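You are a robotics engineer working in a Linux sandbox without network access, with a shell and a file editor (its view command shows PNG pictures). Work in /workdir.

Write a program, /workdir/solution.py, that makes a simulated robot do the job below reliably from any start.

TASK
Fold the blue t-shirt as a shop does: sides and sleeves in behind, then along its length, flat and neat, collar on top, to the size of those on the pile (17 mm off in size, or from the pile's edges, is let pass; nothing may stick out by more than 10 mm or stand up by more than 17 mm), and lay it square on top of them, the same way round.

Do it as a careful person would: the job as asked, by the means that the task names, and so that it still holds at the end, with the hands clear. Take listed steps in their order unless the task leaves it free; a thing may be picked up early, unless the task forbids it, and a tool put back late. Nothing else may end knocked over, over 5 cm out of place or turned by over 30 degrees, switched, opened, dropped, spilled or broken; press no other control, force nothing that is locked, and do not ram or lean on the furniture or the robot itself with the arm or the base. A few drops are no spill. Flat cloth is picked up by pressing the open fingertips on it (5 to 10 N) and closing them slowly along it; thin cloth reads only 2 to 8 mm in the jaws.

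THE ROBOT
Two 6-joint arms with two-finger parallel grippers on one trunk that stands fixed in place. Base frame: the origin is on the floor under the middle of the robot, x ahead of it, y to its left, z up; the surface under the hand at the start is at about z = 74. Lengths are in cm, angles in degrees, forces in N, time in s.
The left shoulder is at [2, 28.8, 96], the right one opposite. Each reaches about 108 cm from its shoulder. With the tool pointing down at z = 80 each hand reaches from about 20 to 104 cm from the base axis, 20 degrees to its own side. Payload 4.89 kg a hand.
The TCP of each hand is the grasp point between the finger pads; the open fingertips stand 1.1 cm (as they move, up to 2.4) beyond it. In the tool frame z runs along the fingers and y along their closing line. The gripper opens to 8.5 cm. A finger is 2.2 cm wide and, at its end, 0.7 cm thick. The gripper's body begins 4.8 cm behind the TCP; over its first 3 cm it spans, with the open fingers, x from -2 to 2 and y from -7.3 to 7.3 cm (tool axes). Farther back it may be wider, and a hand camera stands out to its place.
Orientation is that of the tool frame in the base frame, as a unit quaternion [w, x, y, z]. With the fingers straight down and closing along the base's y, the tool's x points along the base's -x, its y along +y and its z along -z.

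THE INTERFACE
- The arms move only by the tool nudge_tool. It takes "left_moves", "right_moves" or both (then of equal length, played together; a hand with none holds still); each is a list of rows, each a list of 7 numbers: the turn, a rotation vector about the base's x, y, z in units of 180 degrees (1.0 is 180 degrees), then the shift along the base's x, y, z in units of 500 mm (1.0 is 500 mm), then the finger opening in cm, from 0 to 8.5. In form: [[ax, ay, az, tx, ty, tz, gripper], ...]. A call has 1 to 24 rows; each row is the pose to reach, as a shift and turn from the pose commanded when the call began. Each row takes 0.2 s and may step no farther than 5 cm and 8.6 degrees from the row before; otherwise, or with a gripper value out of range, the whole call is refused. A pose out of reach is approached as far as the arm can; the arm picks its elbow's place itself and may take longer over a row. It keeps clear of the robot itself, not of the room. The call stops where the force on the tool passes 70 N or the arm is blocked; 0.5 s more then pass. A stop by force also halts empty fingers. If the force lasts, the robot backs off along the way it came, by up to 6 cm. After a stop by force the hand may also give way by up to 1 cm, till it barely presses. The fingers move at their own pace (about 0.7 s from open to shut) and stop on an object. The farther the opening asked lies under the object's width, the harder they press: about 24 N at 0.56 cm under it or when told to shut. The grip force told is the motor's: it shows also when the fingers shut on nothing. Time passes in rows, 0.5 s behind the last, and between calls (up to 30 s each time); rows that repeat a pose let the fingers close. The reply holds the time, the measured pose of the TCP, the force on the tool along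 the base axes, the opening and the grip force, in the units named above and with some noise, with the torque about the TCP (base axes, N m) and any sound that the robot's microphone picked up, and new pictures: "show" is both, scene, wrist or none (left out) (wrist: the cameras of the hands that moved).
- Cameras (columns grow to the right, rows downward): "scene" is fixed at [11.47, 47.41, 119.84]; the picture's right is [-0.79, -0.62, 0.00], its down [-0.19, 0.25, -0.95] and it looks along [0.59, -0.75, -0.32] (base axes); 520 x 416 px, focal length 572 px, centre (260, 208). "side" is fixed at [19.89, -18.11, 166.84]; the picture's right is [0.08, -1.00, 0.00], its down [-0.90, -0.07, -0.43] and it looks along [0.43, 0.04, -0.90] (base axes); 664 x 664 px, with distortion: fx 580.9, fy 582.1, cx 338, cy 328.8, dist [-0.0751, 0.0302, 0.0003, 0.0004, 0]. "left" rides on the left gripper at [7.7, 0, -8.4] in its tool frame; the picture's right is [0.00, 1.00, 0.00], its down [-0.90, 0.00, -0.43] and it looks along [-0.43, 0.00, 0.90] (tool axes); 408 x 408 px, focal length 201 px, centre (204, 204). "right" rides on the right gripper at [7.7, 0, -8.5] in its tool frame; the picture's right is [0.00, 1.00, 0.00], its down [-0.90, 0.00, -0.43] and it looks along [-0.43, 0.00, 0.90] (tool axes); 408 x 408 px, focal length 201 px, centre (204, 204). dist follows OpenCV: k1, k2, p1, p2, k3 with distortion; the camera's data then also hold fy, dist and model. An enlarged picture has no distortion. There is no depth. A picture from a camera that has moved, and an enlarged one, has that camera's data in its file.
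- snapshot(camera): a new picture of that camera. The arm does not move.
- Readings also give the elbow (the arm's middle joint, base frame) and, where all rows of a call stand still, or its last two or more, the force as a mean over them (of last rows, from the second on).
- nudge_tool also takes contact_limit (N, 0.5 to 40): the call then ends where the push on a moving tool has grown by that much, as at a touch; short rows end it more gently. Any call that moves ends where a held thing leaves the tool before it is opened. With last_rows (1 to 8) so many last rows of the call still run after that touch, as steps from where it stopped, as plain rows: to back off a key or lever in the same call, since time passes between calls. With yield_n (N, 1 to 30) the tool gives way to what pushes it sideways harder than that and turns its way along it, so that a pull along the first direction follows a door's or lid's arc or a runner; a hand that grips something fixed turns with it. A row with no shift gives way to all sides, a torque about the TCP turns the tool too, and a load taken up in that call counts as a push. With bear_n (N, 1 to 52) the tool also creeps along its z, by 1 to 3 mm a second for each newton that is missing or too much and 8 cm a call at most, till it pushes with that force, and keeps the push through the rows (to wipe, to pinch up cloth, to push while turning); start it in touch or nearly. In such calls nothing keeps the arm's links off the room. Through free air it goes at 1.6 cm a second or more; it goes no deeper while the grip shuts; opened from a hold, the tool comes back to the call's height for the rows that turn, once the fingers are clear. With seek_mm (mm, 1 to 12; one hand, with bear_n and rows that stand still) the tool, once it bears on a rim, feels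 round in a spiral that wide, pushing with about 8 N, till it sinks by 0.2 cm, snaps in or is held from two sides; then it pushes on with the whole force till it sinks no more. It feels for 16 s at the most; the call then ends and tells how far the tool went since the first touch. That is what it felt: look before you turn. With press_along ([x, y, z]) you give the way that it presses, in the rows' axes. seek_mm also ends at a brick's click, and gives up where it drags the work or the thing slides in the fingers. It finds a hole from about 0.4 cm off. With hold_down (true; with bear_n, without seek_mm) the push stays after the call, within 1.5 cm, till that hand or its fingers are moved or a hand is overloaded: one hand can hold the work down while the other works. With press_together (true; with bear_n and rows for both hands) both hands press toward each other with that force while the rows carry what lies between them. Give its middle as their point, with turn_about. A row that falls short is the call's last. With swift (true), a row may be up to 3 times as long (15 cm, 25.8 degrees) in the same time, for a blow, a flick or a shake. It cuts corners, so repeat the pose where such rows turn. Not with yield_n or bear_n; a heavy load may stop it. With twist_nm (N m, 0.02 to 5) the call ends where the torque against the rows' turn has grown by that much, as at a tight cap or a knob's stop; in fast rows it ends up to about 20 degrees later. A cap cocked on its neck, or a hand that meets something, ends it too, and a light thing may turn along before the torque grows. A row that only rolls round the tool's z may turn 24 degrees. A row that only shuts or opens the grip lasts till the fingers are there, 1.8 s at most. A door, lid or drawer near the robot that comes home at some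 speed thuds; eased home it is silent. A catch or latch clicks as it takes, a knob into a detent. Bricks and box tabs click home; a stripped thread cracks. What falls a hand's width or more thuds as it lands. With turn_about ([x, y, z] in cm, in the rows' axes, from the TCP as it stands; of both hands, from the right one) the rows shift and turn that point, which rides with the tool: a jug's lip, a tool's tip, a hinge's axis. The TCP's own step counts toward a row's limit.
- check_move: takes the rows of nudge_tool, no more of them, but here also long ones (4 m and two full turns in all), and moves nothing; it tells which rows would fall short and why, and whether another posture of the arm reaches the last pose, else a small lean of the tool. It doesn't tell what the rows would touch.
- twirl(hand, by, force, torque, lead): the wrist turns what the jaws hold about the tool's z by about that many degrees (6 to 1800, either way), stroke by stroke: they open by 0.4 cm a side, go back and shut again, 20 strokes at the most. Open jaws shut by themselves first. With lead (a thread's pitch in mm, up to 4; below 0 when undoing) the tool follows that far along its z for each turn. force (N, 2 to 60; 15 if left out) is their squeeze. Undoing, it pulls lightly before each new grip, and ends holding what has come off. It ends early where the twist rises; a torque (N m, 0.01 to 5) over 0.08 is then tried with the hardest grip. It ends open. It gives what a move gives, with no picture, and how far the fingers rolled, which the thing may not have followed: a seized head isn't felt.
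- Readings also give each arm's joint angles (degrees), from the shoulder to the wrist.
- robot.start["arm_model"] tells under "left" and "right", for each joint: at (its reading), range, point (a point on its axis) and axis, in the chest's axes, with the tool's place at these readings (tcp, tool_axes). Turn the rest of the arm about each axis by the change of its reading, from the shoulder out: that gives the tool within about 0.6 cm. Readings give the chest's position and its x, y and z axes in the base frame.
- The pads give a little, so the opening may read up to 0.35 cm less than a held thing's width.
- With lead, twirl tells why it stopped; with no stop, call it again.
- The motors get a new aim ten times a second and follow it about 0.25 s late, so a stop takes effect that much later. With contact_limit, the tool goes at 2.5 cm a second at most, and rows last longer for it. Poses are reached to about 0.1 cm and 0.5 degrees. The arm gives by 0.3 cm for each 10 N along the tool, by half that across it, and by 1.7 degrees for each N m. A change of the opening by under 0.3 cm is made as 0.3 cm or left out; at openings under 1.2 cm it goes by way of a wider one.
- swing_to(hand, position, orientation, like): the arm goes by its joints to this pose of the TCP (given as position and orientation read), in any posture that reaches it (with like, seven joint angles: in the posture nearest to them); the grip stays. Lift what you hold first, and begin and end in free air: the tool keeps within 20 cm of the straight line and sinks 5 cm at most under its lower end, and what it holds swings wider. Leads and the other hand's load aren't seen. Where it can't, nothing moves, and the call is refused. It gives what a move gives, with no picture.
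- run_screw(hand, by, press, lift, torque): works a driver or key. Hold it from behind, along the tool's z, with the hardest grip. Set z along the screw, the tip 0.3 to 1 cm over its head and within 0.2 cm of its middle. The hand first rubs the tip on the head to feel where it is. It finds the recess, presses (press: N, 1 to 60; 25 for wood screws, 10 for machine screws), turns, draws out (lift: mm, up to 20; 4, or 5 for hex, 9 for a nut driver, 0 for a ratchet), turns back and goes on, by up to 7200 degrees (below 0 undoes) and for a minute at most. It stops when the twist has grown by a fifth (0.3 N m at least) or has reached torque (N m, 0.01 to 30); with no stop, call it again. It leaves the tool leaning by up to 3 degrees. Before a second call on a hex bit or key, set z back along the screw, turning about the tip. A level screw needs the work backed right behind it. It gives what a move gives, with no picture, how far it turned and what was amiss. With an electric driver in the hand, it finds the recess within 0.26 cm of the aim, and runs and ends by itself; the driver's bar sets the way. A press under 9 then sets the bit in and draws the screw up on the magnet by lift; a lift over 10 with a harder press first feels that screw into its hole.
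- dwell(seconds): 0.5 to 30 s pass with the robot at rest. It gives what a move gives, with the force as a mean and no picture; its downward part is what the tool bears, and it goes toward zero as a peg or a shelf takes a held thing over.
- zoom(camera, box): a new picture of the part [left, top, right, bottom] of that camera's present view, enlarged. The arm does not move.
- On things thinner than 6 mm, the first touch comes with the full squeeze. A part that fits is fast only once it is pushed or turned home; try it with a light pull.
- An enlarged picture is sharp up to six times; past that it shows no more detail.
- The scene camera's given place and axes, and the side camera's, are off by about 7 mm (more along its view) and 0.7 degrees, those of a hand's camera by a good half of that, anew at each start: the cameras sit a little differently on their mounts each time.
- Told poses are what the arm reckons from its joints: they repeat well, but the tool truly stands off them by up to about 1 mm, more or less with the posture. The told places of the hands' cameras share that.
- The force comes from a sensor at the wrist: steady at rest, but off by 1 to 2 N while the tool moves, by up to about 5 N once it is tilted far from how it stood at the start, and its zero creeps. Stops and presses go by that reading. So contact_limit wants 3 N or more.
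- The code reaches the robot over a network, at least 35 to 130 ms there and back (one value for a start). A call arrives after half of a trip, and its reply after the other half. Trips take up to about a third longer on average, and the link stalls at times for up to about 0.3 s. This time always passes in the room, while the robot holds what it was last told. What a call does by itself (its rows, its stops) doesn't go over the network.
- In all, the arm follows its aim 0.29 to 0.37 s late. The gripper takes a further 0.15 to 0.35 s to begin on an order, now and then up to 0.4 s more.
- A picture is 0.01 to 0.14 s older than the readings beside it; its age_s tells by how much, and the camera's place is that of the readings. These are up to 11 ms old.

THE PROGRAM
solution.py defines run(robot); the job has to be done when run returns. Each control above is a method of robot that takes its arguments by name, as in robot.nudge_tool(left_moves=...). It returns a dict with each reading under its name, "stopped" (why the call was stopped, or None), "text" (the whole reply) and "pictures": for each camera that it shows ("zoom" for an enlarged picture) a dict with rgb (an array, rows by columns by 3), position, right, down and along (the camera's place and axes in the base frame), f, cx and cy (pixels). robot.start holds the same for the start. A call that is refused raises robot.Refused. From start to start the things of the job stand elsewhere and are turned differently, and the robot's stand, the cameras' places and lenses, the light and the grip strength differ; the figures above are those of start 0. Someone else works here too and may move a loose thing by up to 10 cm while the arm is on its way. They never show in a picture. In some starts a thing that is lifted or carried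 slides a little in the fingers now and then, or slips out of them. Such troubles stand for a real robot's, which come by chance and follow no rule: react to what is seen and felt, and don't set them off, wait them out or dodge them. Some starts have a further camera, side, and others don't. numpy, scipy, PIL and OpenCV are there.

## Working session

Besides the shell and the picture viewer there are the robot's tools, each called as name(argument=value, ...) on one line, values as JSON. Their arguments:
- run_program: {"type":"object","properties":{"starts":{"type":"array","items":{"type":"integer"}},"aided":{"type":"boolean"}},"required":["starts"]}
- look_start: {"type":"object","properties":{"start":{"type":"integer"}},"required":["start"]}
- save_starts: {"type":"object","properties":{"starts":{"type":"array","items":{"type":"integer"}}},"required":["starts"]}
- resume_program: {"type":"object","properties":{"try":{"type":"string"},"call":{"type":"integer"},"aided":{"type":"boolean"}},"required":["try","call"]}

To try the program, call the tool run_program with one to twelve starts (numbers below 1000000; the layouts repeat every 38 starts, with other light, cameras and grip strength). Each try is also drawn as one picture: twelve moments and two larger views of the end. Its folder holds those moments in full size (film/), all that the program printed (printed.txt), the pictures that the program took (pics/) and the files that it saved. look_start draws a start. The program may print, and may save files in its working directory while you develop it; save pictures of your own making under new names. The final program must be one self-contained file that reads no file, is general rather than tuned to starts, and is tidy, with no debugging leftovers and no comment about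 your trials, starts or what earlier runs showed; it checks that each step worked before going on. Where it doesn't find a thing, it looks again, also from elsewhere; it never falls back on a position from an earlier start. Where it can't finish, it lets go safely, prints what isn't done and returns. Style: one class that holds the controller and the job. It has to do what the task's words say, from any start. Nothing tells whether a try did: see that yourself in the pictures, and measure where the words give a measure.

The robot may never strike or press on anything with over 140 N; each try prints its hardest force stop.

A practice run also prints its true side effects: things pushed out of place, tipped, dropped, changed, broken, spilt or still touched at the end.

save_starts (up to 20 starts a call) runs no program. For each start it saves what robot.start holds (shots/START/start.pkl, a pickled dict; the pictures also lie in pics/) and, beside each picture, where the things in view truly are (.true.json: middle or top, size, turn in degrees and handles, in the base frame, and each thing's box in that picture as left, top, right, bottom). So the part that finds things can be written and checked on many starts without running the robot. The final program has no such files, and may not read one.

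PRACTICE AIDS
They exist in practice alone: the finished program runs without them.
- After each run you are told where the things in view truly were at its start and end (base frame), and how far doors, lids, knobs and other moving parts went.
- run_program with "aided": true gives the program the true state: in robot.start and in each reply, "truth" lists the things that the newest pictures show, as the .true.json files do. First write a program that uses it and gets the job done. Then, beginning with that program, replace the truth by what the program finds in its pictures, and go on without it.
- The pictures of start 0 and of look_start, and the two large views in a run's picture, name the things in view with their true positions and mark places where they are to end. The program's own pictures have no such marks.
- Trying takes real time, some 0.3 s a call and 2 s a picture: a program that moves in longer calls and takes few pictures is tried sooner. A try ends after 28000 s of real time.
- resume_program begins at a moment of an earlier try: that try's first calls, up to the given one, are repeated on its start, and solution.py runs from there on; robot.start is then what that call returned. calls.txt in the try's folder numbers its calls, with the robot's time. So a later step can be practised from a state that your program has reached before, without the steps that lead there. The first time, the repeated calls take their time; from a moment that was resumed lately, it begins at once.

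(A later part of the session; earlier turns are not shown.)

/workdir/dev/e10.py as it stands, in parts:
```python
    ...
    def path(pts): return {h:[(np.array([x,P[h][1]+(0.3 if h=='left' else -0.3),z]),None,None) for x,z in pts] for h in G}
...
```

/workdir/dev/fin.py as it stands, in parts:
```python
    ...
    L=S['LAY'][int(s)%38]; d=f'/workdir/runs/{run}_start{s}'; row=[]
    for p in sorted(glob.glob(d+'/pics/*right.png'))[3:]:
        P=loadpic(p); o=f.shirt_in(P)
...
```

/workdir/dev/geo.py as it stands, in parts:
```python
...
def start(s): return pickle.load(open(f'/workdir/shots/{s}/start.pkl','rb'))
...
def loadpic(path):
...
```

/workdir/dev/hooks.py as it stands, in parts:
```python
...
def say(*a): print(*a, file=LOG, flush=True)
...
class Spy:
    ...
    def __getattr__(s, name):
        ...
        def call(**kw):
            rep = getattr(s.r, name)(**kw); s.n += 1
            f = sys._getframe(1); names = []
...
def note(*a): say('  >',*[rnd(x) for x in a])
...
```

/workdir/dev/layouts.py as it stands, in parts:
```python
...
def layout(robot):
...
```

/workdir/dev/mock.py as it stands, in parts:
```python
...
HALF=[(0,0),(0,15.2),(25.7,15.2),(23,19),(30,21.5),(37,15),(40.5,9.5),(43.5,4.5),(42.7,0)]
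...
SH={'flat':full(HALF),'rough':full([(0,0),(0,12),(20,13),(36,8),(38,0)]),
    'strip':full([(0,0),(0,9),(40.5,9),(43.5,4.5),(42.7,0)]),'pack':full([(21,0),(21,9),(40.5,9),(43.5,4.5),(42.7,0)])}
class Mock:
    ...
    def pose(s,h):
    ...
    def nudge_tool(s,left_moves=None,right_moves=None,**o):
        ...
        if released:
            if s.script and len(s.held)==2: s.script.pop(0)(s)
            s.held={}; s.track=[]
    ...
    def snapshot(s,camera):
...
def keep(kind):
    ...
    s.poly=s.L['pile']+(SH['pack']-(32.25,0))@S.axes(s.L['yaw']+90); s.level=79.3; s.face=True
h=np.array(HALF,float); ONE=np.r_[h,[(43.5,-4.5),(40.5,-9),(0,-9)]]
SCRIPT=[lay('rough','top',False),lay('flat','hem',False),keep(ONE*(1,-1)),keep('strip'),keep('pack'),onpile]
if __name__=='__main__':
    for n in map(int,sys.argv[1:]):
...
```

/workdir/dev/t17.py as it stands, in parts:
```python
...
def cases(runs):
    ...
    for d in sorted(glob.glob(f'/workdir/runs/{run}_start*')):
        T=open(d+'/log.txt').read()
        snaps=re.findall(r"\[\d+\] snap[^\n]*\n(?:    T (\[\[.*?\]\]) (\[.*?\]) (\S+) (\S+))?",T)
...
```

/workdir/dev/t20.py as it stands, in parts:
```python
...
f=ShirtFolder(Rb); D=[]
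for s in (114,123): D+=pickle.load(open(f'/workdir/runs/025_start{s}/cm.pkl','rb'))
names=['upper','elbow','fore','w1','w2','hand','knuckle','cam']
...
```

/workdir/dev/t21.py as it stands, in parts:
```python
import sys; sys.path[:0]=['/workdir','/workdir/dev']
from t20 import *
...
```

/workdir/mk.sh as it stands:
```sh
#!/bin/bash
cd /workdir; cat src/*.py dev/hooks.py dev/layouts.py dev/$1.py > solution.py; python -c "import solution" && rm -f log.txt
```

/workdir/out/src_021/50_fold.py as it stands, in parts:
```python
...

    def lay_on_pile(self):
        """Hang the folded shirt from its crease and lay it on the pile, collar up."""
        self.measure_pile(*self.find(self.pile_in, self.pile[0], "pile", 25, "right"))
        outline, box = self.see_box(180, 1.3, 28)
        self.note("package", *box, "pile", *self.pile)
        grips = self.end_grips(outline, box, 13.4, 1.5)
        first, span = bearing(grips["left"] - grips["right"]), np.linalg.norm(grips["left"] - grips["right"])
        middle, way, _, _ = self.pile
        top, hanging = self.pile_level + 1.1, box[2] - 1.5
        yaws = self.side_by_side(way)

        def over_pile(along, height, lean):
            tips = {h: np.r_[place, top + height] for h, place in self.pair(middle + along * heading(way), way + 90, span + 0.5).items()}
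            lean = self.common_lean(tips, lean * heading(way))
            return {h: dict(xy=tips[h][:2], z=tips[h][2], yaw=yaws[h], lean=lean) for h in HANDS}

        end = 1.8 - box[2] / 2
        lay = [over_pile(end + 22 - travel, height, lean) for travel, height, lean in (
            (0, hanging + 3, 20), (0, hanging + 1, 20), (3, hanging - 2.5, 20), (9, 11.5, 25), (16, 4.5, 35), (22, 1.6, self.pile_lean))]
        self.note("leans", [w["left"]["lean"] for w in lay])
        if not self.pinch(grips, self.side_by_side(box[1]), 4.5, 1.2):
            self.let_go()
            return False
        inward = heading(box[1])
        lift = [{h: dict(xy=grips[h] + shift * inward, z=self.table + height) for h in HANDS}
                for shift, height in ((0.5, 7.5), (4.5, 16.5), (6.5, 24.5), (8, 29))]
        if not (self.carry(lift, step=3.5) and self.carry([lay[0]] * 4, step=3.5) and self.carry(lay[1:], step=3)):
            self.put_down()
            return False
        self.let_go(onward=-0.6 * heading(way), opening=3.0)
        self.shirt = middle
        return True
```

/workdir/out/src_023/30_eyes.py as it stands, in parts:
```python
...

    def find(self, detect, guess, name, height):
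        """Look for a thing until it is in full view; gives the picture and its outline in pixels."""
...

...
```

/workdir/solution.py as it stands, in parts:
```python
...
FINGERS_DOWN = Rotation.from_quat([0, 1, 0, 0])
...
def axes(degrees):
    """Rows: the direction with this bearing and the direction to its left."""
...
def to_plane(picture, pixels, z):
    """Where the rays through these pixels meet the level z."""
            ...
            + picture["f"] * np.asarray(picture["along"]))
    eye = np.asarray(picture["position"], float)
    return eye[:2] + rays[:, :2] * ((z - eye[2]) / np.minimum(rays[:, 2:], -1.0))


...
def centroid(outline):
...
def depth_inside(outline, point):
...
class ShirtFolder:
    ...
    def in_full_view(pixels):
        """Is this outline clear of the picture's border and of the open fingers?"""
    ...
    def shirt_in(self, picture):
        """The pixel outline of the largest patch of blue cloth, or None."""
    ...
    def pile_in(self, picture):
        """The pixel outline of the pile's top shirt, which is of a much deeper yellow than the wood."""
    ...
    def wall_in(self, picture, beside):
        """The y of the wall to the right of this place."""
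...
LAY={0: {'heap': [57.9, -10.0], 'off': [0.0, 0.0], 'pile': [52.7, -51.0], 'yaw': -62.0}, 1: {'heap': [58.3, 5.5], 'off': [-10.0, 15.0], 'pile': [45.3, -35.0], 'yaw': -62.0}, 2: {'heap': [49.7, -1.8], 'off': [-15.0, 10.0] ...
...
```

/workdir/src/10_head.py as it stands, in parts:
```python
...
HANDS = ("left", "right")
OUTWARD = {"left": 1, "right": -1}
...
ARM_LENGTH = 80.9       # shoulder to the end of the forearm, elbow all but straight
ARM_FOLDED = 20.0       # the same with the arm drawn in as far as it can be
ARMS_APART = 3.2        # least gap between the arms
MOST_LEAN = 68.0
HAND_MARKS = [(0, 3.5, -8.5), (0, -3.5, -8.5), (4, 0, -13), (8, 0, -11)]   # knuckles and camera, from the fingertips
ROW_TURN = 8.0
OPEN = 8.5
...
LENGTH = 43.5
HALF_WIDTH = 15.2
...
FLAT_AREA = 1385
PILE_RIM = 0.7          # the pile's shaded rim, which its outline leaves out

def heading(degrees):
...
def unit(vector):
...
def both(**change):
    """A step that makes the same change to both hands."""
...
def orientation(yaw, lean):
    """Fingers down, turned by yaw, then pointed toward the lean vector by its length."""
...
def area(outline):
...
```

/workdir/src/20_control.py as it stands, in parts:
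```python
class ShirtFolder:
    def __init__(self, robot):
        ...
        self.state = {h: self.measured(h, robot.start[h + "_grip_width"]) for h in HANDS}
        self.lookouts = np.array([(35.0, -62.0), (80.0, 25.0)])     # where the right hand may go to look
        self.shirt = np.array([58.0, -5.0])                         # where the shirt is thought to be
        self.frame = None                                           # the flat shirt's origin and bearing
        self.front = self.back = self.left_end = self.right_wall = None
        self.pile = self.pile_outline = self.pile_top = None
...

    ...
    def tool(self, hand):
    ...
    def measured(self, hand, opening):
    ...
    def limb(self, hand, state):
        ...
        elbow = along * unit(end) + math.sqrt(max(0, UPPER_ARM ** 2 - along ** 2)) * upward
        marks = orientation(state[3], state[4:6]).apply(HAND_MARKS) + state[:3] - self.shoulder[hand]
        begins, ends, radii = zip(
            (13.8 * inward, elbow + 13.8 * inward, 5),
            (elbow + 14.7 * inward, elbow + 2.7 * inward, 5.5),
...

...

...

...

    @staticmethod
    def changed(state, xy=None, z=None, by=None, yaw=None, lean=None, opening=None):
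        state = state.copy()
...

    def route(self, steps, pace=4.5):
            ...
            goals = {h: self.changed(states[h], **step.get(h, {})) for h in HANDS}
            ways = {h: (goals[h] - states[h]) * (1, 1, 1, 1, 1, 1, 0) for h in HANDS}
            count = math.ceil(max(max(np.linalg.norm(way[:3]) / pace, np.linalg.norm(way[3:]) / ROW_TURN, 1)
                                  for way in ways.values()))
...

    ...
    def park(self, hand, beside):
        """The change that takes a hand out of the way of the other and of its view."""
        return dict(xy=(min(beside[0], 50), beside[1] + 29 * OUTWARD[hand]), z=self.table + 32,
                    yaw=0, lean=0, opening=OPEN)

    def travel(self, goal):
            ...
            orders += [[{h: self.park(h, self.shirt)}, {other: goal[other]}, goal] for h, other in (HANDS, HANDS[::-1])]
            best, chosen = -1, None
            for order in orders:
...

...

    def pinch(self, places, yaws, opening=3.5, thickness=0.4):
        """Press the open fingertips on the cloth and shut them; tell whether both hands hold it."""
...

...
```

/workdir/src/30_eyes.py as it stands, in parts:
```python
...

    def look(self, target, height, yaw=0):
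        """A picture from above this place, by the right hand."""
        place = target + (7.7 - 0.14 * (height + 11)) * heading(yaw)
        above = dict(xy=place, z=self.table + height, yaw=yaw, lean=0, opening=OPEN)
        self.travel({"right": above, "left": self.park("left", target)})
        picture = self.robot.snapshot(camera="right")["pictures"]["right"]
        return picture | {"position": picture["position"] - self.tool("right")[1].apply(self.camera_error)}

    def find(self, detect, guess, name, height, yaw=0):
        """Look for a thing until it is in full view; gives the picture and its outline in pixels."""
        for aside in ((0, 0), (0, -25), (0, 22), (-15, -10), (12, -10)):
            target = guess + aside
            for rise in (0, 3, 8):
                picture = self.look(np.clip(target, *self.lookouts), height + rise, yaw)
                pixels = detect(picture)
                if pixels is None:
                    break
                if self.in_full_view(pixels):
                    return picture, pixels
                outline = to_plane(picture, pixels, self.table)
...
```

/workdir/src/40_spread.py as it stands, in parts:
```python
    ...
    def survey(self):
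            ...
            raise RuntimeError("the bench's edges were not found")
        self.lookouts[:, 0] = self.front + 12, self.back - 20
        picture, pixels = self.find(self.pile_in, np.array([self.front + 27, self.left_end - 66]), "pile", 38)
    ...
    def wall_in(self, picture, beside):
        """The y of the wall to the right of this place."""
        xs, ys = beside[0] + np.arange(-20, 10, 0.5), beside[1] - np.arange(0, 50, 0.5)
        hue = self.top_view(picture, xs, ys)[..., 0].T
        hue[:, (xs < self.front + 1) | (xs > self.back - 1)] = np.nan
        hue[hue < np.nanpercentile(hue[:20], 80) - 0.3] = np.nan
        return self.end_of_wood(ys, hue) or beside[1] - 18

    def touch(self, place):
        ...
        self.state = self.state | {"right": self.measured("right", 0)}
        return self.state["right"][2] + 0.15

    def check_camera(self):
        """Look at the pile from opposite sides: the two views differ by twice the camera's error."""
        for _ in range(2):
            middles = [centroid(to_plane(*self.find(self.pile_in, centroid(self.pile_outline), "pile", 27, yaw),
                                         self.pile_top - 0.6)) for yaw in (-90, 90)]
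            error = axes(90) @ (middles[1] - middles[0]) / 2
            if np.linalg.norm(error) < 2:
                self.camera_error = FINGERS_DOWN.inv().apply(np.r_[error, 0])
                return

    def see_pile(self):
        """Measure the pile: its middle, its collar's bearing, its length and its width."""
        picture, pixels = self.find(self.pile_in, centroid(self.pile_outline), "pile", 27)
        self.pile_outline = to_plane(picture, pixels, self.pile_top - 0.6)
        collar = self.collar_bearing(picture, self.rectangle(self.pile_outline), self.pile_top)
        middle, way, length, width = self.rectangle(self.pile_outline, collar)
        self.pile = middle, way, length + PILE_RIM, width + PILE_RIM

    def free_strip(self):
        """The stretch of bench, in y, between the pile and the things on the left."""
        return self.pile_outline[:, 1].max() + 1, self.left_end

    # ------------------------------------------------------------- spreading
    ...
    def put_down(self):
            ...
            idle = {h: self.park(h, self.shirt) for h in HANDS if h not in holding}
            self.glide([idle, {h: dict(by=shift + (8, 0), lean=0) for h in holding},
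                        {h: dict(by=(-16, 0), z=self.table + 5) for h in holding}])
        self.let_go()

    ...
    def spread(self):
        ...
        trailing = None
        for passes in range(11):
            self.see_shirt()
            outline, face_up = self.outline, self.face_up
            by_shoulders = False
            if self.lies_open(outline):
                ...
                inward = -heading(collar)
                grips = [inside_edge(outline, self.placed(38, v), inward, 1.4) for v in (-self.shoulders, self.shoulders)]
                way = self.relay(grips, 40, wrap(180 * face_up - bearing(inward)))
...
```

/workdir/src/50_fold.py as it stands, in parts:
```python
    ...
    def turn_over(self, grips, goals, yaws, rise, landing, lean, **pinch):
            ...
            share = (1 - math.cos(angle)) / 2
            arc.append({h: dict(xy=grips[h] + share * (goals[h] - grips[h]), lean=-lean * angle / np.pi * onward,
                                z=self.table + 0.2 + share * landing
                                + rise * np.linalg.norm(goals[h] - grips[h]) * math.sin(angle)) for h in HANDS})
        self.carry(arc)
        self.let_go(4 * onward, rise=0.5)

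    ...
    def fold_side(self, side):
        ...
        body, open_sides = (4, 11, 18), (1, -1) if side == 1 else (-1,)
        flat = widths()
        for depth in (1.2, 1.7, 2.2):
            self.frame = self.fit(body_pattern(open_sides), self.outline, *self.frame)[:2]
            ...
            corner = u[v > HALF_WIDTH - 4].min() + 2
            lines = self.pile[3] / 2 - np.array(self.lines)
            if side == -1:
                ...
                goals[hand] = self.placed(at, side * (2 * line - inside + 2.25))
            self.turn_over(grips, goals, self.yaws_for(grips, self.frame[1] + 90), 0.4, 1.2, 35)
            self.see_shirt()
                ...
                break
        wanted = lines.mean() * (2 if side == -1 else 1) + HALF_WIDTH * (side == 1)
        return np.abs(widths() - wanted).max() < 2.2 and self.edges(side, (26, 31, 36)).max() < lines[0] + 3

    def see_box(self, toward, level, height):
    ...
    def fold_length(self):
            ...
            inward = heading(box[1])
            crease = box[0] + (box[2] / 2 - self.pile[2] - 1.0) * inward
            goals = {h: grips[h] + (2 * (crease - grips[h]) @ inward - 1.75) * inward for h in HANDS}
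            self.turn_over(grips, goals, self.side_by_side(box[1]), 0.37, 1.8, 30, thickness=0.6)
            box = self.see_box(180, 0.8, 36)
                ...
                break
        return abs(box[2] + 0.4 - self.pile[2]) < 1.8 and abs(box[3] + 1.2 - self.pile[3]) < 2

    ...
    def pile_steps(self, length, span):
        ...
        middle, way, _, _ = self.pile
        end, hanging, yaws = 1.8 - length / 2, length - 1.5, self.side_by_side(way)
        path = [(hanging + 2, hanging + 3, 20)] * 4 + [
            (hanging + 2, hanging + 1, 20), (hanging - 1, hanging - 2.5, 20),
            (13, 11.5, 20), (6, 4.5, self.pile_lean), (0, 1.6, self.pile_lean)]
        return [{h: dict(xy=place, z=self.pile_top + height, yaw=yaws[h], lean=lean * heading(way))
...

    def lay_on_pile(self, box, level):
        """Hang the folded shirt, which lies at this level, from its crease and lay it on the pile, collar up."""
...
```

View /workdir/out/a.png

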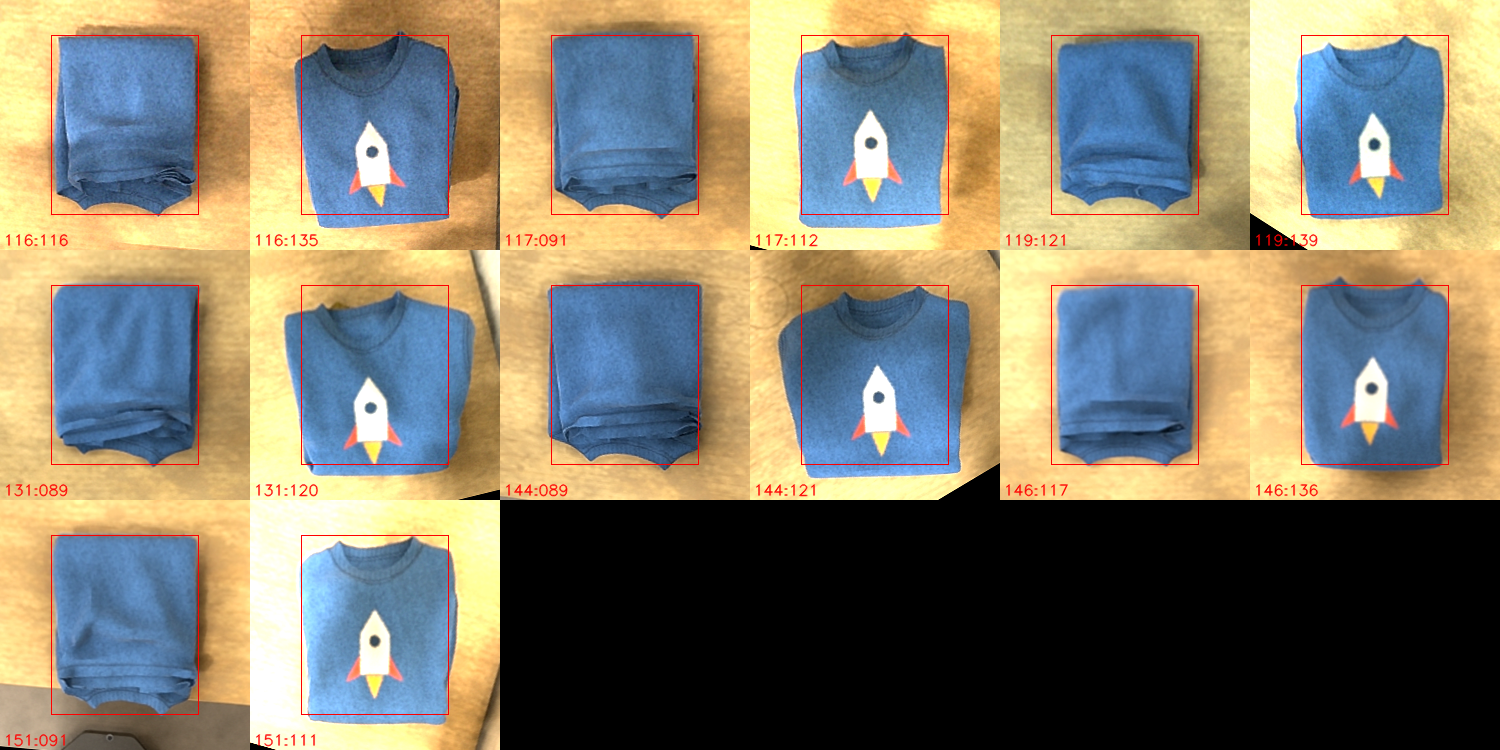

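```bash
cd /workdir && cat runs/025_start117/printed.txt | cut -c1-900 | tail -12; ls runs/025_start117/pics | tail -4; python - <<'E'
import json,glob
f=sorted(glob.glob('/workdir/runs/025_start117/pics/*.true.json'))
print(len(f))
f=f[-1] if f else sorted(glob.glob('/workdir/shots/*/pics/*side.true.json'))[0]
for t in (lambda d: d if isinstance(d,list) else d.get('things',d))(json.load(open(f))):
    if 'shirt' in t['name'] or 'pile' in t['name']: print(t)
E
```

```text
104_right.json
104_right.png
112_right.json
112_right.png
0
{'name': 'blue t-shirt', 'centre': [57.9, -10.0, 76.6], 'corners': [[47.0, -5.7, 74.5], [51.1, -17.5, 77.1], [67.2, -19.8, 74.7], [62.0, 0.7, 74.8]], 'top_z': 81.3, 'own_corners': [[59.6, -10.8, 74.1], [56.6, -4.8, 74.1], [54.7, -1.1, 74.5], [64.0, -17.8, 74.1]], 'lies_open': 0.24, 'neck': [58.6, 1.5, 74.1], 'box': [227, 307, 375, 417]}
{'name': 'folded yellow t-shirt', 'centre': [52.7, -51.0, 77.1], 'size': [18.9, 22.9, 2.1], 'yaw': -62.0, 'tilt': 0, 'foot_top_z': [76.1, 78.2], 'box': [484, 331, 636, 477]}
{'name': 'folded grey t-shirt', 'centre': [53.4, -50.6, 75.0], 'size': [18.9, 22.9, 2.1], 'yaw': -64.0, 'tilt': 0, 'foot_top_z': [73.8, 76.2], 'box': [477, 335, 547, 477]}
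```

```bash
cd /workdir && cat > dev/t22.py <<'E'
import sys,re,glob; sys.path[:0]=['/workdir','/workdir/dev']
import os; os.chdir('/tmp')
from solution import *; from geo import *
f=ShirtFolder.__new__(ShirtFolder); f.table=74.
for s in (116,117,119,131,144,146,151):
    d=f'/workdir/runs/025_start{s}'; T=open(d+'/log.txt').read(); L=LAY[s%38]
    t=re.findall(r"    T (\[\[.*?\]\]) (\[.*?\]) (\S+) \S+ (\[\[.*?\]\])\n  > patted",T)[0]
    own,neck,top,cor=[np.array(eval(x)) for x in t]
    A=axes(L['yaw']+90); loc=lambda p:(p[...,:2]-L['pile'])@A.T
    pl=[float(x) for x in re.findall(r"-?[\d.]+",re.findall(r"> pile (.*)",T)[0])]
    pics=sorted(glob.glob(d+'/pics/*right.png')); n=len(re.findall(r"\] snap",T[T.index('> patted'):]))
    P=loadpic(pics[-1-n]); e=np.array(pl[6:9]); P['position']=np.array(P['position'])-FINGERS_DOWN.apply(e)
    o=to_plane(P,f.shirt_in(P),79.5); u,v=loc(o).T
    print(s,'scale',round((pl[3]/22.9+pl[4]/18.9)/2,3),'cam u',u.min().round(1),u.max().round(1),'v',v.min().round(1),v.max().round(1),'true',loc(cor).round(1).tolist(),loc(neck).round(1),'in',[round(depth_inside(o,c),1) for c in cor],top)
E
python dev/t22.py
```

```text
116 scale 1.008 cam u -13.0 11.7 v -10.2 10.2 true [[-12.6, 7.2], [-11.5, -9.1], [10.2, -9.1], [8.8, 10.5]] [10.7  1.6] in [-0.0, -0.0, -1.0, -1.0] 80.8
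117 scale 1.01 cam u -13.0 11.1 v -9.7 9.5 true [[-12.0, 8.6], [-12.2, -8.7], [10.0, -9.5], [9.4, 8.5]] [10.4  0.1] in [0.1, 0.1, -0.7, -0.6] 81.5
119 scale 0.962 cam u -12.0 10.9 v -8.9 10.0 true [[-11.9, 8.3], [-10.8, -8.6], [10.4, -8.2], [9.3, 9.7]] [10.4  0.8] in [-0.6, -0.3, -1.3, -1.0] 81.3
131 scale 1.008 cam u -12.9 10.8 v -10.9 10.0 true [[-11.8, -9.8], [8.8, -11.0], [7.8, 9.3], [-12.2, 7.7]] [9.9 1.2] in [-0.1, -0.6, -0.4, 0.2] 81.3
144 scale 1.034 cam u -12.8 11.6 v -10.6 11.0 true [[-11.7, -9.5], [10.3, -9.6], [9.6, 10.4], [-11.4, 8.5]] [11.4 -1.3] in [0.4, -0.6, -1.2, 0.3] 81.1
146 scale 0.999 cam u -12.5 11.6 v -9.3 9.2 true [[-11.9, 7.5], [-11.8, -8.5], [10.1, -9.1], [10.9, 8.7]] [11.2 -0.4] in [-0.2, -0.2, -0.9, -1.0] 81.3
151 scale 0.991 cam u -12.7 10.4 v -10.2 9.6 true [[-12.0, 8.2], [-12.2, -8.9], [9.8, -9.9], [8.3, 9.6]] [10.5 -0.2] in [-0.1, -0.2, -1.2, -0.7] 80.9
```

```bash
cd /workdir && grep -v "stops so far" runs/025_start132/log.txt | grep -B4 -A3 "other arm" | cut -c1-250 | head -24; cat > dev/t23.py <<'E'
import sys,re,glob; sys.path[:0]=['/workdir','/workdir/dev']
import os; os.chdir('/tmp')
from solution import *; from geo import *
f=ShirtFolder.__new__(ShirtFolder); f.table=74.
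out=[]
for d in sorted(glob.glob('/workdir/runs/02[45]_start*')):
    s=int(d.split('start')[1]); L=LAY[s%38]; f.front,f.back=33+L['off'][0],95+L['off'][0]
    for p in sorted(glob.glob(d+'/pics/*right.png'))[3:6]:
        P=loadpic(p); o=f.pile_in(P)
        if o is not None and f.in_full_view(o):
            c=centroid(to_plane(P,o,77)); out.append((s,round(float(f.wall_in(P,c)-(L['off'][1]-75)),1),round(float(c[1]-L['off'][1]+75)))); break
print(out)
E
python dev/t23.py
```

```text
[66] nudg follow<glide t=163 |l [86.6, 7.8, 77.0] F3 w0.35 g36 |r [54.9, 10.9, 77.1] F2 w0.35 g36
[67] nudg follow<let_go t=165 |l [86.5, 7.7, 77.3] F2 w2.03 g0 |r [55.0, 11.0, 77.4] F1 w2.03 g0
[68] nudg follow<glide t=166 |l [86.7, 12.9, 86.4] F1 w2.03 g0 |r [55.1, 16.2, 86.4] F1 w2.03 g0
[69] nudg follow<travel t=168 |l [86.7, 12.9, 87.0] F1 w2.03 g0 |r [55.1, 16.1, 86.8] F1 w8.48 g0
    ! ['right hand out of reach, approached as far as the arm can: row 2 (row 2: the arm would meet the other arm; short by 4.3 cm and 4.0 degrees)']
[70] nudg follow<travel t=169 |r [55.1, 16.1, 86.8] F1 w8.48 g0
    ! ['right hand out of reach, approached as far as the arm can: row 1 (row 1: the arm would meet the other arm; short by 3.0 cm and 0.0 degrees)']
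[71] nudg follow<travel t=171 |l [82.7, 16.9, 89.0] F2 w8.48 g0
[72] nudg follow<travel t=176 |l [50.0, 43.1, 108.4] F1 w8.48 g0 |r [68.0, 13.9, 117.4] F1 w8.48 g0
[73] snap look<find t=0
[(102, 1.3, 31), (106, 0.5, 24), (108, 0.7, 31), (113, 0.3, 20), (76, 0.5, 24), (78, 0.1, 19), (79, 1.1, 32), (85, 0.4, 31), (89, 0.6, 22), (91, 0.4, 26), (92, 0.1, 24), (93, 0.1, 19), (114, 1.5, 24), (116, 0.4, 19), (117, 0.8, 32), (119, 1.0, 31), (123, 0.2, 31), (129, 0.2, 26), (131, -0.1, 18), (132, 1.0, 37), (133, 24.6, 34), (144, 0.2, 24), (146, 0.4, 31), (151, 0.5, 20)]
```

```bash
cd /workdir && cp -r src out/src_025 && python - <<'E'
import re
def sub(path, pairs):
    t=open(path).read()
    for a,b in pairs:
        assert t.count(a)==1,(path,a,t.count(a))
        t=t.replace(a,b)
    open(path,'w').write(t)
sub('src/10_head.py',[
("ARM_FOLDED = 20.0 ","ARM_FOLDED = 23.5 "),
("HAND_MARKS = [(0, 3.5, -8.5), (0, -3.5, -8.5), (4, 0, -13), (8, 0, -11)]   # knuckles and camera, from the fingertips\n",""),
("PILE_RIM = 0.7 ","SHOULDER_GRIP = 13.5    # v of the places by which it is hung\nPILE_RIM = 0.7 "),
])
sub('src/20_control.py',[
("np.array([(35.0, -62.0), (80.0, 25.0)])     # where","np.array([(33.0, -62.0), (80.0, 25.0)])     # where"),
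("self.front = self.back = self.left_end = self.right_wall = None","self.front = self.back = self.left_end = None               # the free part of the bench\n        self.right_wall = -math.inf"),
("        marks = orientation(state[3], state[4:6]).apply(HAND_MARKS) + state[:3] - self.shoulder[hand]\n",
 "        knuckle = 3.5 + 0.2 * state[6]\n"
 "        marks = orientation(state[3], state[4:6]).apply(\n"
 "            [(0, knuckle, -8.5), (0, -knuckle, -8.5), (4, 0, -13), (8, 0, -11)]) + state[:3] - self.shoulder[hand]\n"),
("(13.8 * inward, elbow + 13.8 * inward, 5),","(16.3 * inward, elbow + 13.8 * inward, 5),"),
("(goals[h] - states[h]) * (1, 1, 1, 1, 1, 1, 0) for h","goals[h] - states[h] for h"),
("np.linalg.norm(way[3:]) / ROW_TURN","np.linalg.norm(way[3:6]) / ROW_TURN"),
("                    yaw=0, lean=0, opening=OPEN)","                    yaw=0, lean=0)"),
])
t=open('src/20_control.py').read()
t=t[:t.index("    def pinch(")]+'''    def square_lean(self, hand, state):
        """The lean that the arm needs to reach this state with both fingertips equally low, if there is one."""
        way = heading(state[3]) * np.sign(heading(state[3]) @ (state[:2] - self.shoulder[hand][:2]))
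        leans = (angle * way for angle in range(0, 33, 2))
        return next((lean for lean in leans if self.reach(hand, self.changed(state, lean=lean)) < ARM_LENGTH), 0 * way)

    def pinch(self, places, yaws, opening=3.5, thickness=0.4):
        """Press the open fingertips on the cloth and shut them; tell whether the hands hold it."""
        above, down = {h: self.park(h, self.shirt) for h in HANDS}, {}
        for hand, place in places.items():
            lean = self.square_lean(hand, np.r_[place, self.table + thickness, yaws[hand], 0, 0, 0])
            down[hand] = dict(z=self.table + thickness + 0.02 * np.linalg.norm(lean))
            above[hand] = dict(xy=place, z=down[hand]["z"] + 9, yaw=yaws[hand], lean=lean, opening=opening)
        if self.travel(above) and self.move([down]):
            self.send([{h: (*self.tool(h), gap) for h in places} for gap in (opening, opening, 0, 0, 0)], bear_n=7)
            self.state = self.state | {h: self.changed(self.state[h], z=self.measured(h, 0)[2], opening=0) for h in places}
        if all(self.holds(h) for h in places):
            return True
        self.let_go()
        return False

    def carry(self, steps, pace=4.5, **options):
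        """Take both hands through these steps; tell whether they arrived and still hold the cloth."""
        return self.glide(steps, pace, **options) and all(self.holds(h) for h in HANDS)

    def let_go(self, onward=(0, 0), opening=2.0, rise=2.0):
        """Open the fingers a little and draw them off the cloth, onward and up."""
        self.move([{h: dict(opening=min(OPEN, max(opening, self.reading[h + "_grip_width"] + 1))) for h in HANDS}])
        self.glide([both(by=(*onward, rise)), both(by=(*np.multiply(onward, 0.3), 5 - rise)),
                    both(by=(0, 0, 4), lean=0)], 3)

'''
open('src/20_control.py','w').write(t)

t=open('src/30_eyes.py').read()
a=t.index("    def look("); b=t.index("    def find(")
t=t[:a]+'''    def look(self, target, height, yaw=0):
        """A picture from above this place, by the right hand, which leans where it cannot get right above it."""
        best = target + (7.7 - 0.14 * (height + 11)) * heading(yaw)
        nearer = unit(self.shoulder["right"][:2] - best)
        for back_off in range(0, 40, 2):
            place = np.clip(best + back_off * nearer, *self.lookouts)
            above = dict(xy=place, z=self.table + height, yaw=yaw, opening=OPEN,
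                         lean=np.degrees(np.arctan((best - place) / height)))
            if self.reach("right", self.changed(self.state["right"], **above)) < ARM_LENGTH:
                break
        self.travel({"right": above, "left": self.park("left", target)})
        picture = self.robot.snapshot(camera="right")["pictures"]["right"]
        return self.corrected(picture | {"turn": self.tool("right")[1]}, self.camera_error)

    @staticmethod
    def corrected(picture, error):
        return picture | {"position": picture["position"] - picture["turn"].apply(error)}

'''+t[b:]
t=t.replace("picture = self.look(np.clip(target, *self.lookouts), height + rise, yaw)","picture = self.look(target, height + rise)").replace("def find(self, detect, guess, name, height, yaw=0):","def find(self, detect, guess, name, height):").replace("for rise in (0, 3, 8):","for rise in (0, 3, 8, 13):")
open('src/30_eyes.py','w').write(t)

sub('src/40_spread.py',[
("self.lookouts[:, 0] = self.front + 12, self.back - 20","self.lookouts[1, 0] = self.back - 20"),
("""        xs, ys = beside[0] + np.arange(-20, 10, 0.5), beside[1] - np.arange(0, 50, 0.5)
        hue = self.top_view(picture, xs, ys)[..., 0].T
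        hue[:, (xs < self.front + 1) | (xs > self.back - 1)] = np.nan
        hue[hue < np.nanpercentile(hue[:20], 80) - 0.3] = np.nan
""","""        xs, ys = beside[0] + np.arange(-22, 22, 0.5), beside[1] - np.arange(0, 50, 0.5)
        hue = self.top_view(picture, xs, ys)[..., 0].T
        hue[:, (xs < self.front + 1) | (xs > self.back - 1)] = np.nan
        hue[np.hypot(*np.meshgrid(xs - beside[0], ys - beside[1])) < 16] = np.nan
"""),
('''"""The y of the wall to the right of this place."""''','''"""The y of the wall to the right of the pile, which lies at this place."""'''),
('return self.state["right"][2] + 0.15','return self.state["right"][2] + 0.6'),
("(-self.shoulders, self.shoulders)","(-SHOULDER_GRIP, SHOULDER_GRIP)"),
("""            outline, face_up = self.outline, self.face_up
""","""            if depth_inside(self.outline, self.pile[0]) > -6:
                self.take_off_pile()
                trailing = None
                continue
            outline, face_up = self.outline, self.face_up
"""),
("for passes in range(11):","for passes in range(12):"),
("""    @staticmethod
    def inset(""","""    def take_off_pile(self):
        \"\"\"Lift the shirt off the pile by one shoulder and lay it on the bench.\"\"\"
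        middle, way, length, width = self.pile
        grip = self.inset(self.outline, middle + np.array([length, -width]) @ axes(way) / 2, 2.5)
        level = self.pile_top if depth_inside(self.pile_outline, grip) > 0 else self.table
        if self.pinch({"right": grip}, {"right": way}, thickness=level - self.table + 0.8):
            self.glide([{"right": dict(by=(0, 0, 8))}, {"right": dict(xy=middle, z=self.pile_top + LENGTH)}])
            self.put_down()
        self.see_pile()

    @staticmethod
    def inset("""),
("""            self.glide([idle, {h: dict(by=shift + (8, 0), lean=0) for h in holding},
                        {h: dict(by=(-16, 0), z=self.table + 5) for h in holding}])
""","""            drag = np.clip(max(self.state[h][2] for h in holding) - self.table - 10, 0, 34)
            self.glide([idle, {h: dict(by=shift - (drag / 2, 0), lean=0) for h in holding},
                        {h: dict(by=(drag, 0), z=self.table + 4) for h in holding}])
"""),
])
t=open('src/40_spread.py').read()
a=t.index("    def check_camera("); b=t.index("    def see_pile(")
t=t[:a]+'''    def check_camera(self):
        """See the pile from several sides, and note the error in the camera's place that makes the views agree."""
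        def disagreement(error):
            middles = np.array([centroid(to_plane(self.corrected(picture, error), pixels, self.pile_top - PILE_EDGE))
                                for picture, pixels in views])
            return np.r_[(middles - middles.mean(axis=0)).ravel(), 0.12 * error]

        for _ in range(2):
            views = []
            for yaw, aside in ((-90, 8), (0, -8), (0, 8), (90, 8)):
                picture = self.look(centroid(self.pile_outline) + aside * heading(yaw + 90), 29, yaw)
                pixels = self.pile_in(picture)
                if pixels is not None and self.in_full_view(pixels):
                    views.append((picture, pixels))
            if len(views) > 2:
                found = least_squares(disagreement, np.zeros(3))
                if np.abs(found.fun).max() < 0.7:
                    self.camera_error = found.x
                    return
            self.see_pile()

'''+t[b:]
t=t.replace("self.pile_top - 0.6)","self.pile_top - PILE_EDGE)")
open('src/40_spread.py','w').write(t)
sub('src/10_head.py',[("PILE_RIM = 0.7 ","\nPILE_EDGE = 0.9         # the pile's outline lies this far under its top\nPILE_RIM = 0.7 ")])

sub('src/50_fold.py',[
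("""lean=-lean * angle / np.pi * onward,
""","""
                                lean=self.state[h][4:6] - lean * angle / np.pi * onward,
"""),
("(goals[h] - grips[h]), \n","(goals[h] - grips[h]),\n"),
("self.let_go(4 * onward, rise=0.5)","self.let_go(4 * onward, rise=0.8)"),
("np.array(self.lines)","np.array(FOLD_MARGINS)"),
("0.4, 1.2, 35)","0.4, 1.7 - 0.5 * side, 35)"),
("self.pile[2] - 1.0) * inward","self.pile[2] - 0.5) * inward"),
("0.37, 1.8, 30,","0.37, 2.3, 30,"),
("abs(box[2] + 0.4 - self.pile[2]) < 1.8 and abs(box[3] + 1.2 - self.pile[3]) < 2","abs(box[2] + 0.6 - self.pile[2]) < 1.8 and abs(box[3] + 1.6 - self.pile[3]) < 2"),
("1.8 - length / 2","2.15 - length / 2"),
("(13, 11.5, 20), (6, 4.5, self.pile_lean), (0, 1.6, self.pile_lean)]","(13, 11.5, 20), (6, 4.3, 5), (0, 1.2, 5)]"),
])
sub('src/10_head.py',[("SHOULDER_GRIP = 13.5 ","FOLD_MARGINS = (1.1, 0.8)   # the side folds lie this far inside the pile's width, at the sleeve and at the hem\nSHOULDER_GRIP = 13.5 ")])
t=open('src/50_fold.py').read()
a=t.index("    def lay_on_pile(")
t=t[:a]+'''    def lay_on_pile(self):
        """Hang the folded shirt from its crease and lay it on the pile, collar up; tell whether it got there."""
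        self.see_pile()
        for depth in (1.5, 1.9, 2.3):
            box = self.see_box(180, 1.3, 28)
            grips = self.end_grips(box, 1.9, depth)
            if self.pinch(grips, self.side_by_side(box[1]), 3.8, 1.2):
                break
        else:
            return False
        lift = [{h: dict(xy=grips[h] + shift * heading(box[1]), z=self.table + height) for h in HANDS}
                for shift, height in ((0.5, 7.5), (4.5, 16.5), (6.5, 24.5), (8, 29))]
        lay = self.pile_steps(box[2], np.linalg.norm(grips["left"] - grips["right"]) + 0.5)
        if self.carry(lift + lay[:4], 3.5):
            self.carry(lay[4:], 3)
        if self.state["right"][2] > self.pile_top + 5 or depth_inside(self.pile_outline, self.state["right"]) < -4:
            self.put_down()
            return False
        self.let_go(-2 * heading(self.pile[1]), 3.0, 1.5)
        self.shirt = self.pile[0]
        return True

    def see_on_pile(self):
        """The rectangle of the shirt on the pile."""
        return self.see_box(self.pile[1], self.pile_top - self.table + 0.9, 33)

    def pat(self, box):
        """Press the laid shirt flat with the right hand's fingertips, from its middle outward."""
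        middle, way, length, width = box
        yaw = way - math.copysign(90, way)
        steps = []
        for spot in ((0.1, 0), (0.3, 0), (-0.12, 0), (-0.38, 0), (-0.36, 0.33), (0, 0.33), (0.27, 0.33),
                     (0.27, -0.33), (0, -0.33), (-0.36, -0.33)):
            place = middle + np.multiply(spot, (length, width)) @ axes(way)
            steps += [{"right": dict(xy=place, z=self.pile_top + height, yaw=yaw, lean=0, opening=3)}
                      for height in (5.1, 1.8, 0.7, 0.7, 0.7, 5.1, 5.1)]
        self.glide(steps)

    def misfit(self):
        """By how much the shirt's outline is farther off the pile's than is let pass."""
        middle, way, *size = self.pile
        local = (self.outline - middle) @ axes(way).T
        overhang = np.array([-local.min(axis=0), local.max(axis=0)]) - np.array(size) / 2
        return max(np.abs(overhang).max() - 1.3, np.abs(overhang.sum(axis=0)).max() - 1.5)

    # ------------------------------------------------------------------- job

    def attempt(self, allowance):
        """Spread, fold and pile the shirt; gives what is not done, or None."""
        if not self.spread():
            return "the shirt could not be spread flat"
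        if not (self.fold_side(1) and self.fold_side(-1)):
            return "the sides and sleeves are not folded in neatly"
        if not self.fold_length():
            return "the shirt is not folded to the pile's size"
        if not self.lay_on_pile():
            return "the shirt is not on the pile"
        box = self.see_on_pile()
        if self.face_up and self.misfit() < allowance + 0.7:
            self.pat(box)
            self.see_on_pile()
        if not self.face_up or self.misfit() > allowance:
            return "the shirt does not lie square on the pile"
        return None

    def work(self):
        try:
            self.survey()
            for allowance in (0, 0.1, 0.2, 0.3, 0.3):
                undone = self.attempt(allowance)
                if undone is None:
                    break
        except (RuntimeError, self.robot.Refused) as trouble:
            undone = str(trouble)
            self.put_down()
        print(f"Not done: {undone}." if undone else "The shirt lies folded on the pile.")


def run(robot):
    ShirtFolder(robot).work()
'''
open('src/50_fold.py','w').write(t)
E
cat > dev/x7.py <<'E'


class Dev(ShirtFolder):
    done=0
    def shortfall(s,o):
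        r=super().shortfall(o); note('open',r,*s.frame,area(o)); return r
    def relay(s,g,l,t):
        r=super().relay(g,l,t); note('relay',l,t,math.dist(*g),r); return r
    def fold_side(s,side):
        r=super().fold_side(side); at=(4,12,20,28,36); note('side',r,s.edges(side,at),s.edges(1,at)+s.edges(-1,at)); return r
    def fold_length(s):
        r=super().fold_length(); note('package',r,*s.rectangle(s.outline,180)); return r
    def survey(f):
        super().survey(); L=f.L
        note('pile',f.pile[0]-L['pile'],f.pile[1]-L['yaw']-90,*f.pile[2:],f.pile_top,f.camera_error,f.right_wall-L['off'][1]+75)
    def see_on_pile(f):
        box=super().see_on_pile(); local=(f.outline-f.pile[0])@axes(f.pile[1]).T
        note('laid',f.misfit(),'u',-local[:,0].min()-f.pile[2]/2,local[:,0].max()-f.pile[2]/2,'v',-local[:,1].min()-f.pile[3]/2,local[:,1].max()-f.pile[3]/2,box[1]-f.pile[1],f.face_up)
        say('    Y',[(t['centre'],t['yaw']) for t in f.robot.last.get('truth') or [] if 'folded' in t['name']]); return box
    def attempt(f,allowance):
        f.done+=1
        if f.done>TRIES: return None
        r=super().attempt(allowance); note('ATTEMPT',f.done,r,f.reading['time'])
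        return r or 'again'
TRIES=2
@guarded
def run(robot):
    f=Dev(Spy(robot)); s,f.L=layout(robot); note('layout',s); f.work()
E
sed -i 's/rep = getattr(s.r, name)(\*\*kw); s.n += 1/rep = s.last = getattr(s.r, name)(**kw); s.n += 1/' dev/hooks.py
./mk.sh x7 && python dev/t23.py && time python dev/mock.py 0 18 32 9; grep -e '  >' -e Error -e Trace /tmp/log.txt | head -20 | cut -c1-170
```

```text
[(102, 1.3, 31), (106, 0.5, 24), (108, 0.7, 31), (113, 0.3, 20), (76, 0.5, 24), (78, 0.1, 19), (79, 1.1, 32), (85, 0.4, 31), (89, 0.6, 22), (91, 0.4, 26), (92, 0.1, 24), (93, 0.1, 19), (114, 1.5, 24), (116, 0.4, 19), (117, 0.8, 32), (119, 1.0, 31), (123, 0.2, 31), (129, 0.2, 26), (131, -0.1, 18), (132, 1.0, 37), (133, -0.9, 34), (144, 0.2, 24), (146, 0.4, 31), (151, 0.5, 20)]
EXC TypeError("'NoneType' object is not iterable")
0 time 197 left 0
Not done: the pile was not found.
18 time 207 left 0
EXC TypeError("'NoneType' object is not iterable")
32 time 185 left 0
Not done: the pile was not found.
9 time 207 left 0
  > layout 0.0
  > pile [0.06, 0.1] 0.0 23.26 19.22 78.65 [0.82, 0.2, 1.28] 0.3
  > relay 38.0 180.0 21.68 90.0
  > relay 42.0 89.75 21.12 0.0
  > open 0.08 [79.26, 0.15] -179.89 1401.7
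  > side True [9.32, 9.3, 9.25, 9.16, 9.29] [24.88, 24.79, 24.81, 30.67, 25.76]
  > side True [8.76, 8.91, 8.81, 8.93, 9.01] [18.44, 18.56, 18.43, 18.42, 18.39]
  > package True [47.27, 0.11] 180.0 22.77 18.47
  > laid -0.93 u -0.06 -0.13 v -0.24 -0.33 0.0 True
  > laid -0.92 u -0.11 -0.12 v -0.24 -0.34 0.0 True
  > ATTEMPT 1.0 None 176.0
Traceback (most recent call last):
TypeError: 'NoneType' object is not iterable
  > layout 18.0
  > pile [-0.39, 0.1] 0.0 22.61 18.66 78.65 [0.56, 0.2, 0.29] 0.6
  > relay 38.0 180.0 21.08 90.0
  > relay 42.0 89.86 20.7 0.0
  > open 0.52 [86.68, 10.31] -179.85 1348.51
  > side True [9.04, 8.98, 9.08, 9.09, 9.02] [24.14, 24.24, 24.34, 30.12, 25.23]
  > side True [9.08, 9.16, 8.94, 8.96, 9.15] [18.0, 18.13, 18.01, 17.99, 18.14]
real	0m10.101s
user	0m10.004s
sys	0m0.252s
```

```bash
cd /workdir && grep -A14 Traceback /tmp/log.txt | head -18 | cut -c1-150
```

```text
Traceback (most recent call last):
  File "/workdir/solution.py", line 1033, in run
    try: fn(robot)
         ~~^^^^^^^
  File "/workdir/solution.py", line 1071, in run
    f=Dev(Spy(robot)); s,f.L=layout(robot); note('layout',s); f.work()
                                                              ~~~~~~^^
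  File "/workdir/solution.py", line 983, in work
    undone = self.attempt(allowance)
  File "/workdir/solution.py", line 1066, in attempt
    r=super().attempt(allowance); note('ATTEMPT',f.done,r,f.reading['time'])
  File "/workdir/solution.py", line 963, in attempt
    if not self.spread():
           ~~~~~~~~~~~^^
  File "/workdir/solution.py", line 785, in spread
--
Traceback (most recent call last):
  File "/workdir/solution.py", line 1033, in run
```

```bash
cd /workdir && grep -A32 Traceback /tmp/log.txt | head -34 | tail -19 | grep -v '\^\^' | cut -c1-150
```

```text
    self.take_off_pile()
  File "/workdir/solution.py", line 744, in take_off_pile
    self.see_pile()
  File "/workdir/solution.py", line 645, in see_pile
    picture, pixels = self.find(self.pile_in, centroid(self.pile_outline), "pile", 27)
  File "/workdir/solution.py", line 559, in find
    picture = self.look(target, height + rise)
  File "/workdir/solution.py", line 546, in look
    self.travel({"right": above, "left": self.park("left", target)})
  File "/workdir/solution.py", line 349, in travel
    if self.follow(chosen):
  File "/workdir/solution.py", line 311, in follow
    moving = [h for h in HANDS if any(np.any(states[h] != self.state[h]) for states in route)] or HANDS
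--
```

```bash
cd /workdir && cat > dev/ed.py <<'E'
def sub(path, pairs):
    path='/workdir/src/'+path
    t=open(path).read()
    for a,b in pairs:
        assert t.count(a)==1,(path,a,t.count(a))
        t=t.replace(a,b)
    open(path,'w').write(t)
def replace_def(path,name,text):
    import re
    path='/workdir/src/'+path
    t=open(path).read()
    m=re.search(r'(    @staticmethod\n)?    def '+name+r'\(.*?\n(?=\n    (def |@|# ---)|\n\ndef |\n?\Z)',t,re.S)
    assert m,name
    open(path,'w').write(t[:m.start()]+text+t[m.end():])
E
python - <<'E'
import sys; sys.path.insert(0,'dev')
from ed import *
sub('20_control.py',[
("""        return dict(xy=(min(beside[0], 50), beside[1] + 29 * OUTWARD[hand]), z=self.table + 32,
                    yaw=0, lean=0)""","""        aside = OUTWARD[hand] * max(OUTWARD[hand] * beside[1] + 29, 5)
        return dict(xy=(min(beside[0], 50), aside), z=self.table + 32, yaw=0, lean=0)"""),
("best, chosen = -1, None","best, chosen = -math.inf, None"),
])
sub('40_spread.py',[("""            self.put_down()
        self.see_pile()
""","""            self.put_down()
"""),
("((-90, 8), (0, -8), (0, 8), (90, 8))","((-90, 12), (0, -12), (0, 12), (90, 12))")])
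t=open('dev/mock.py').read()
t=t.replace("if s.script and len(s.held)==2: s.script.pop(0)(s)","if s.script and (len(s.held)==2 or s.script[0] is off): s.script.pop(0)(s)")
t=t.replace("h=np.array(HALF,float); ONE","def off(s):\n    s.poly=s.pose('right')[0][:2]+(SH['rough']*(1,.5)-(38,0)); s.level=74.3; s.face=False\nh=np.array(HALF,float); ONE")
t=t.replace("keep('pack'),onpile]","keep('pack'),onpile]\nSCRIPT=SCRIPT+[off]+SCRIPT")
open('dev/mock.py','w').write(t)
E
./mk.sh x7 && time python dev/mock.py 0 18 32 9 15 19; grep -e '> pile' -e ATT -e Error -e Trace /tmp/log.txt | head -20 | cut -c1-170
```

```text
The shirt lies folded on the pile.
0 time 288 left 2
The shirt lies folded on the pile.
18 time 340 left 0
The shirt lies folded on the pile.
32 time 248 left 2
The shirt lies folded on the pile.
9 time 277 left 2
The shirt lies folded on the pile.
15 time 575 left 0
The shirt lies folded on the pile.
19 time 253 left 2
  > pile [0.02, -0.18] 0.0 22.53 18.59 78.65 [0.99, 0.48, 0.05] 0.3
  > ATTEMPT 1.0 None 189.1
  > ATTEMPT 2.0 the sides and sleeves are not folded in neatly 288.2
  > pile [-0.52, 0.21] 0.0 22.66 18.71 78.65 [0.41, 0.1, 0.37] 0.6
  > ATTEMPT 1.0 None 173.8
  > ATTEMPT 2.0 None 340.1
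  > pile [0.13, -0.12] 0.0 22.54 18.6 78.65 [1.09, 0.43, 0.16] 0.4
  > ATTEMPT 1.0 the sides and sleeves are not folded in neatly 107.3
  > ATTEMPT 2.0 the sides and sleeves are not folded in neatly 248.1
  > pile [-0.01, -0.0] 0.0 22.78 18.85 78.65 [0.88, 0.31, 0.53] 0.42
  > ATTEMPT 1.0 None 175.8
  > ATTEMPT 2.0 the sides and sleeves are not folded in neatly 276.9
  > pile [0.06, -0.32] 0.0 21.94 18.12 78.65 [1.18, 0.64, -0.77] 0.21
  > ATTEMPT 1.0 None 321.8
  > ATTEMPT 2.0 the shirt could not be spread flat 574.7
  > pile [-0.0, 0.0] 0.0 22.89 18.87 78.65 [0.85, 0.3, 0.66] 0.3
  > ATTEMPT 1.0 the sides and sleeves are not folded in neatly 109.1
  > ATTEMPT 2.0 the sides and sleeves are not folded in neatly 252.7
real	0m21.767s
user	0m21.606s
sys	0m0.325s
```

```bash
cd /workdir && python - <<'E'
import sys; sys.path.insert(0,'dev')
from ed import *
sub('50_fold.py',[
("""        flat = widths()
""","""        flat, wanted = widths(), self.pile[3] / 2 - np.array(FOLD_MARGINS)
"""),
("""            lines = self.pile[3] / 2 - np.array(FOLD_MARGINS)
            if side == -1:
                lines += np.clip(0.6 * (lines - self.edges(1, (cuff, corner + 2))), -0.6, 0.6)
""","""            lines = wanted + (side == -1) * np.clip(0.6 * (wanted - self.edges(1, (cuff, corner + 2))), -0.6, 0.6)
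"""),
("""        wanted = lines.mean() * (2 if side == -1 else 1) + HALF_WIDTH * (side == 1)
        return np.abs(widths() - wanted).max() < 2.2 and self.edges(side, (26, 31, 36)).max() < lines[0] + 3
""","""        width = wanted.mean() + (HALF_WIDTH if side == 1 else wanted.mean())
        return np.abs(widths() - width).max() < 2.4 and self.edges(side, (26, 31, 36)).max() < wanted[0] + 3
""")])
E
./mk.sh x7 && python dev/mock.py 32 9; grep -e ATT -e Error -e Trace /tmp/log.txt | head -20 | cut -c1-170
```

```text
The shirt lies folded on the pile.
32 time 334 left 0
The shirt lies folded on the pile.
9 time 342 left 0
  > ATTEMPT 1.0 None 172.4
  > ATTEMPT 2.0 None 334.4
  > ATTEMPT 1.0 None 175.8
  > ATTEMPT 2.0 None 342.4
```

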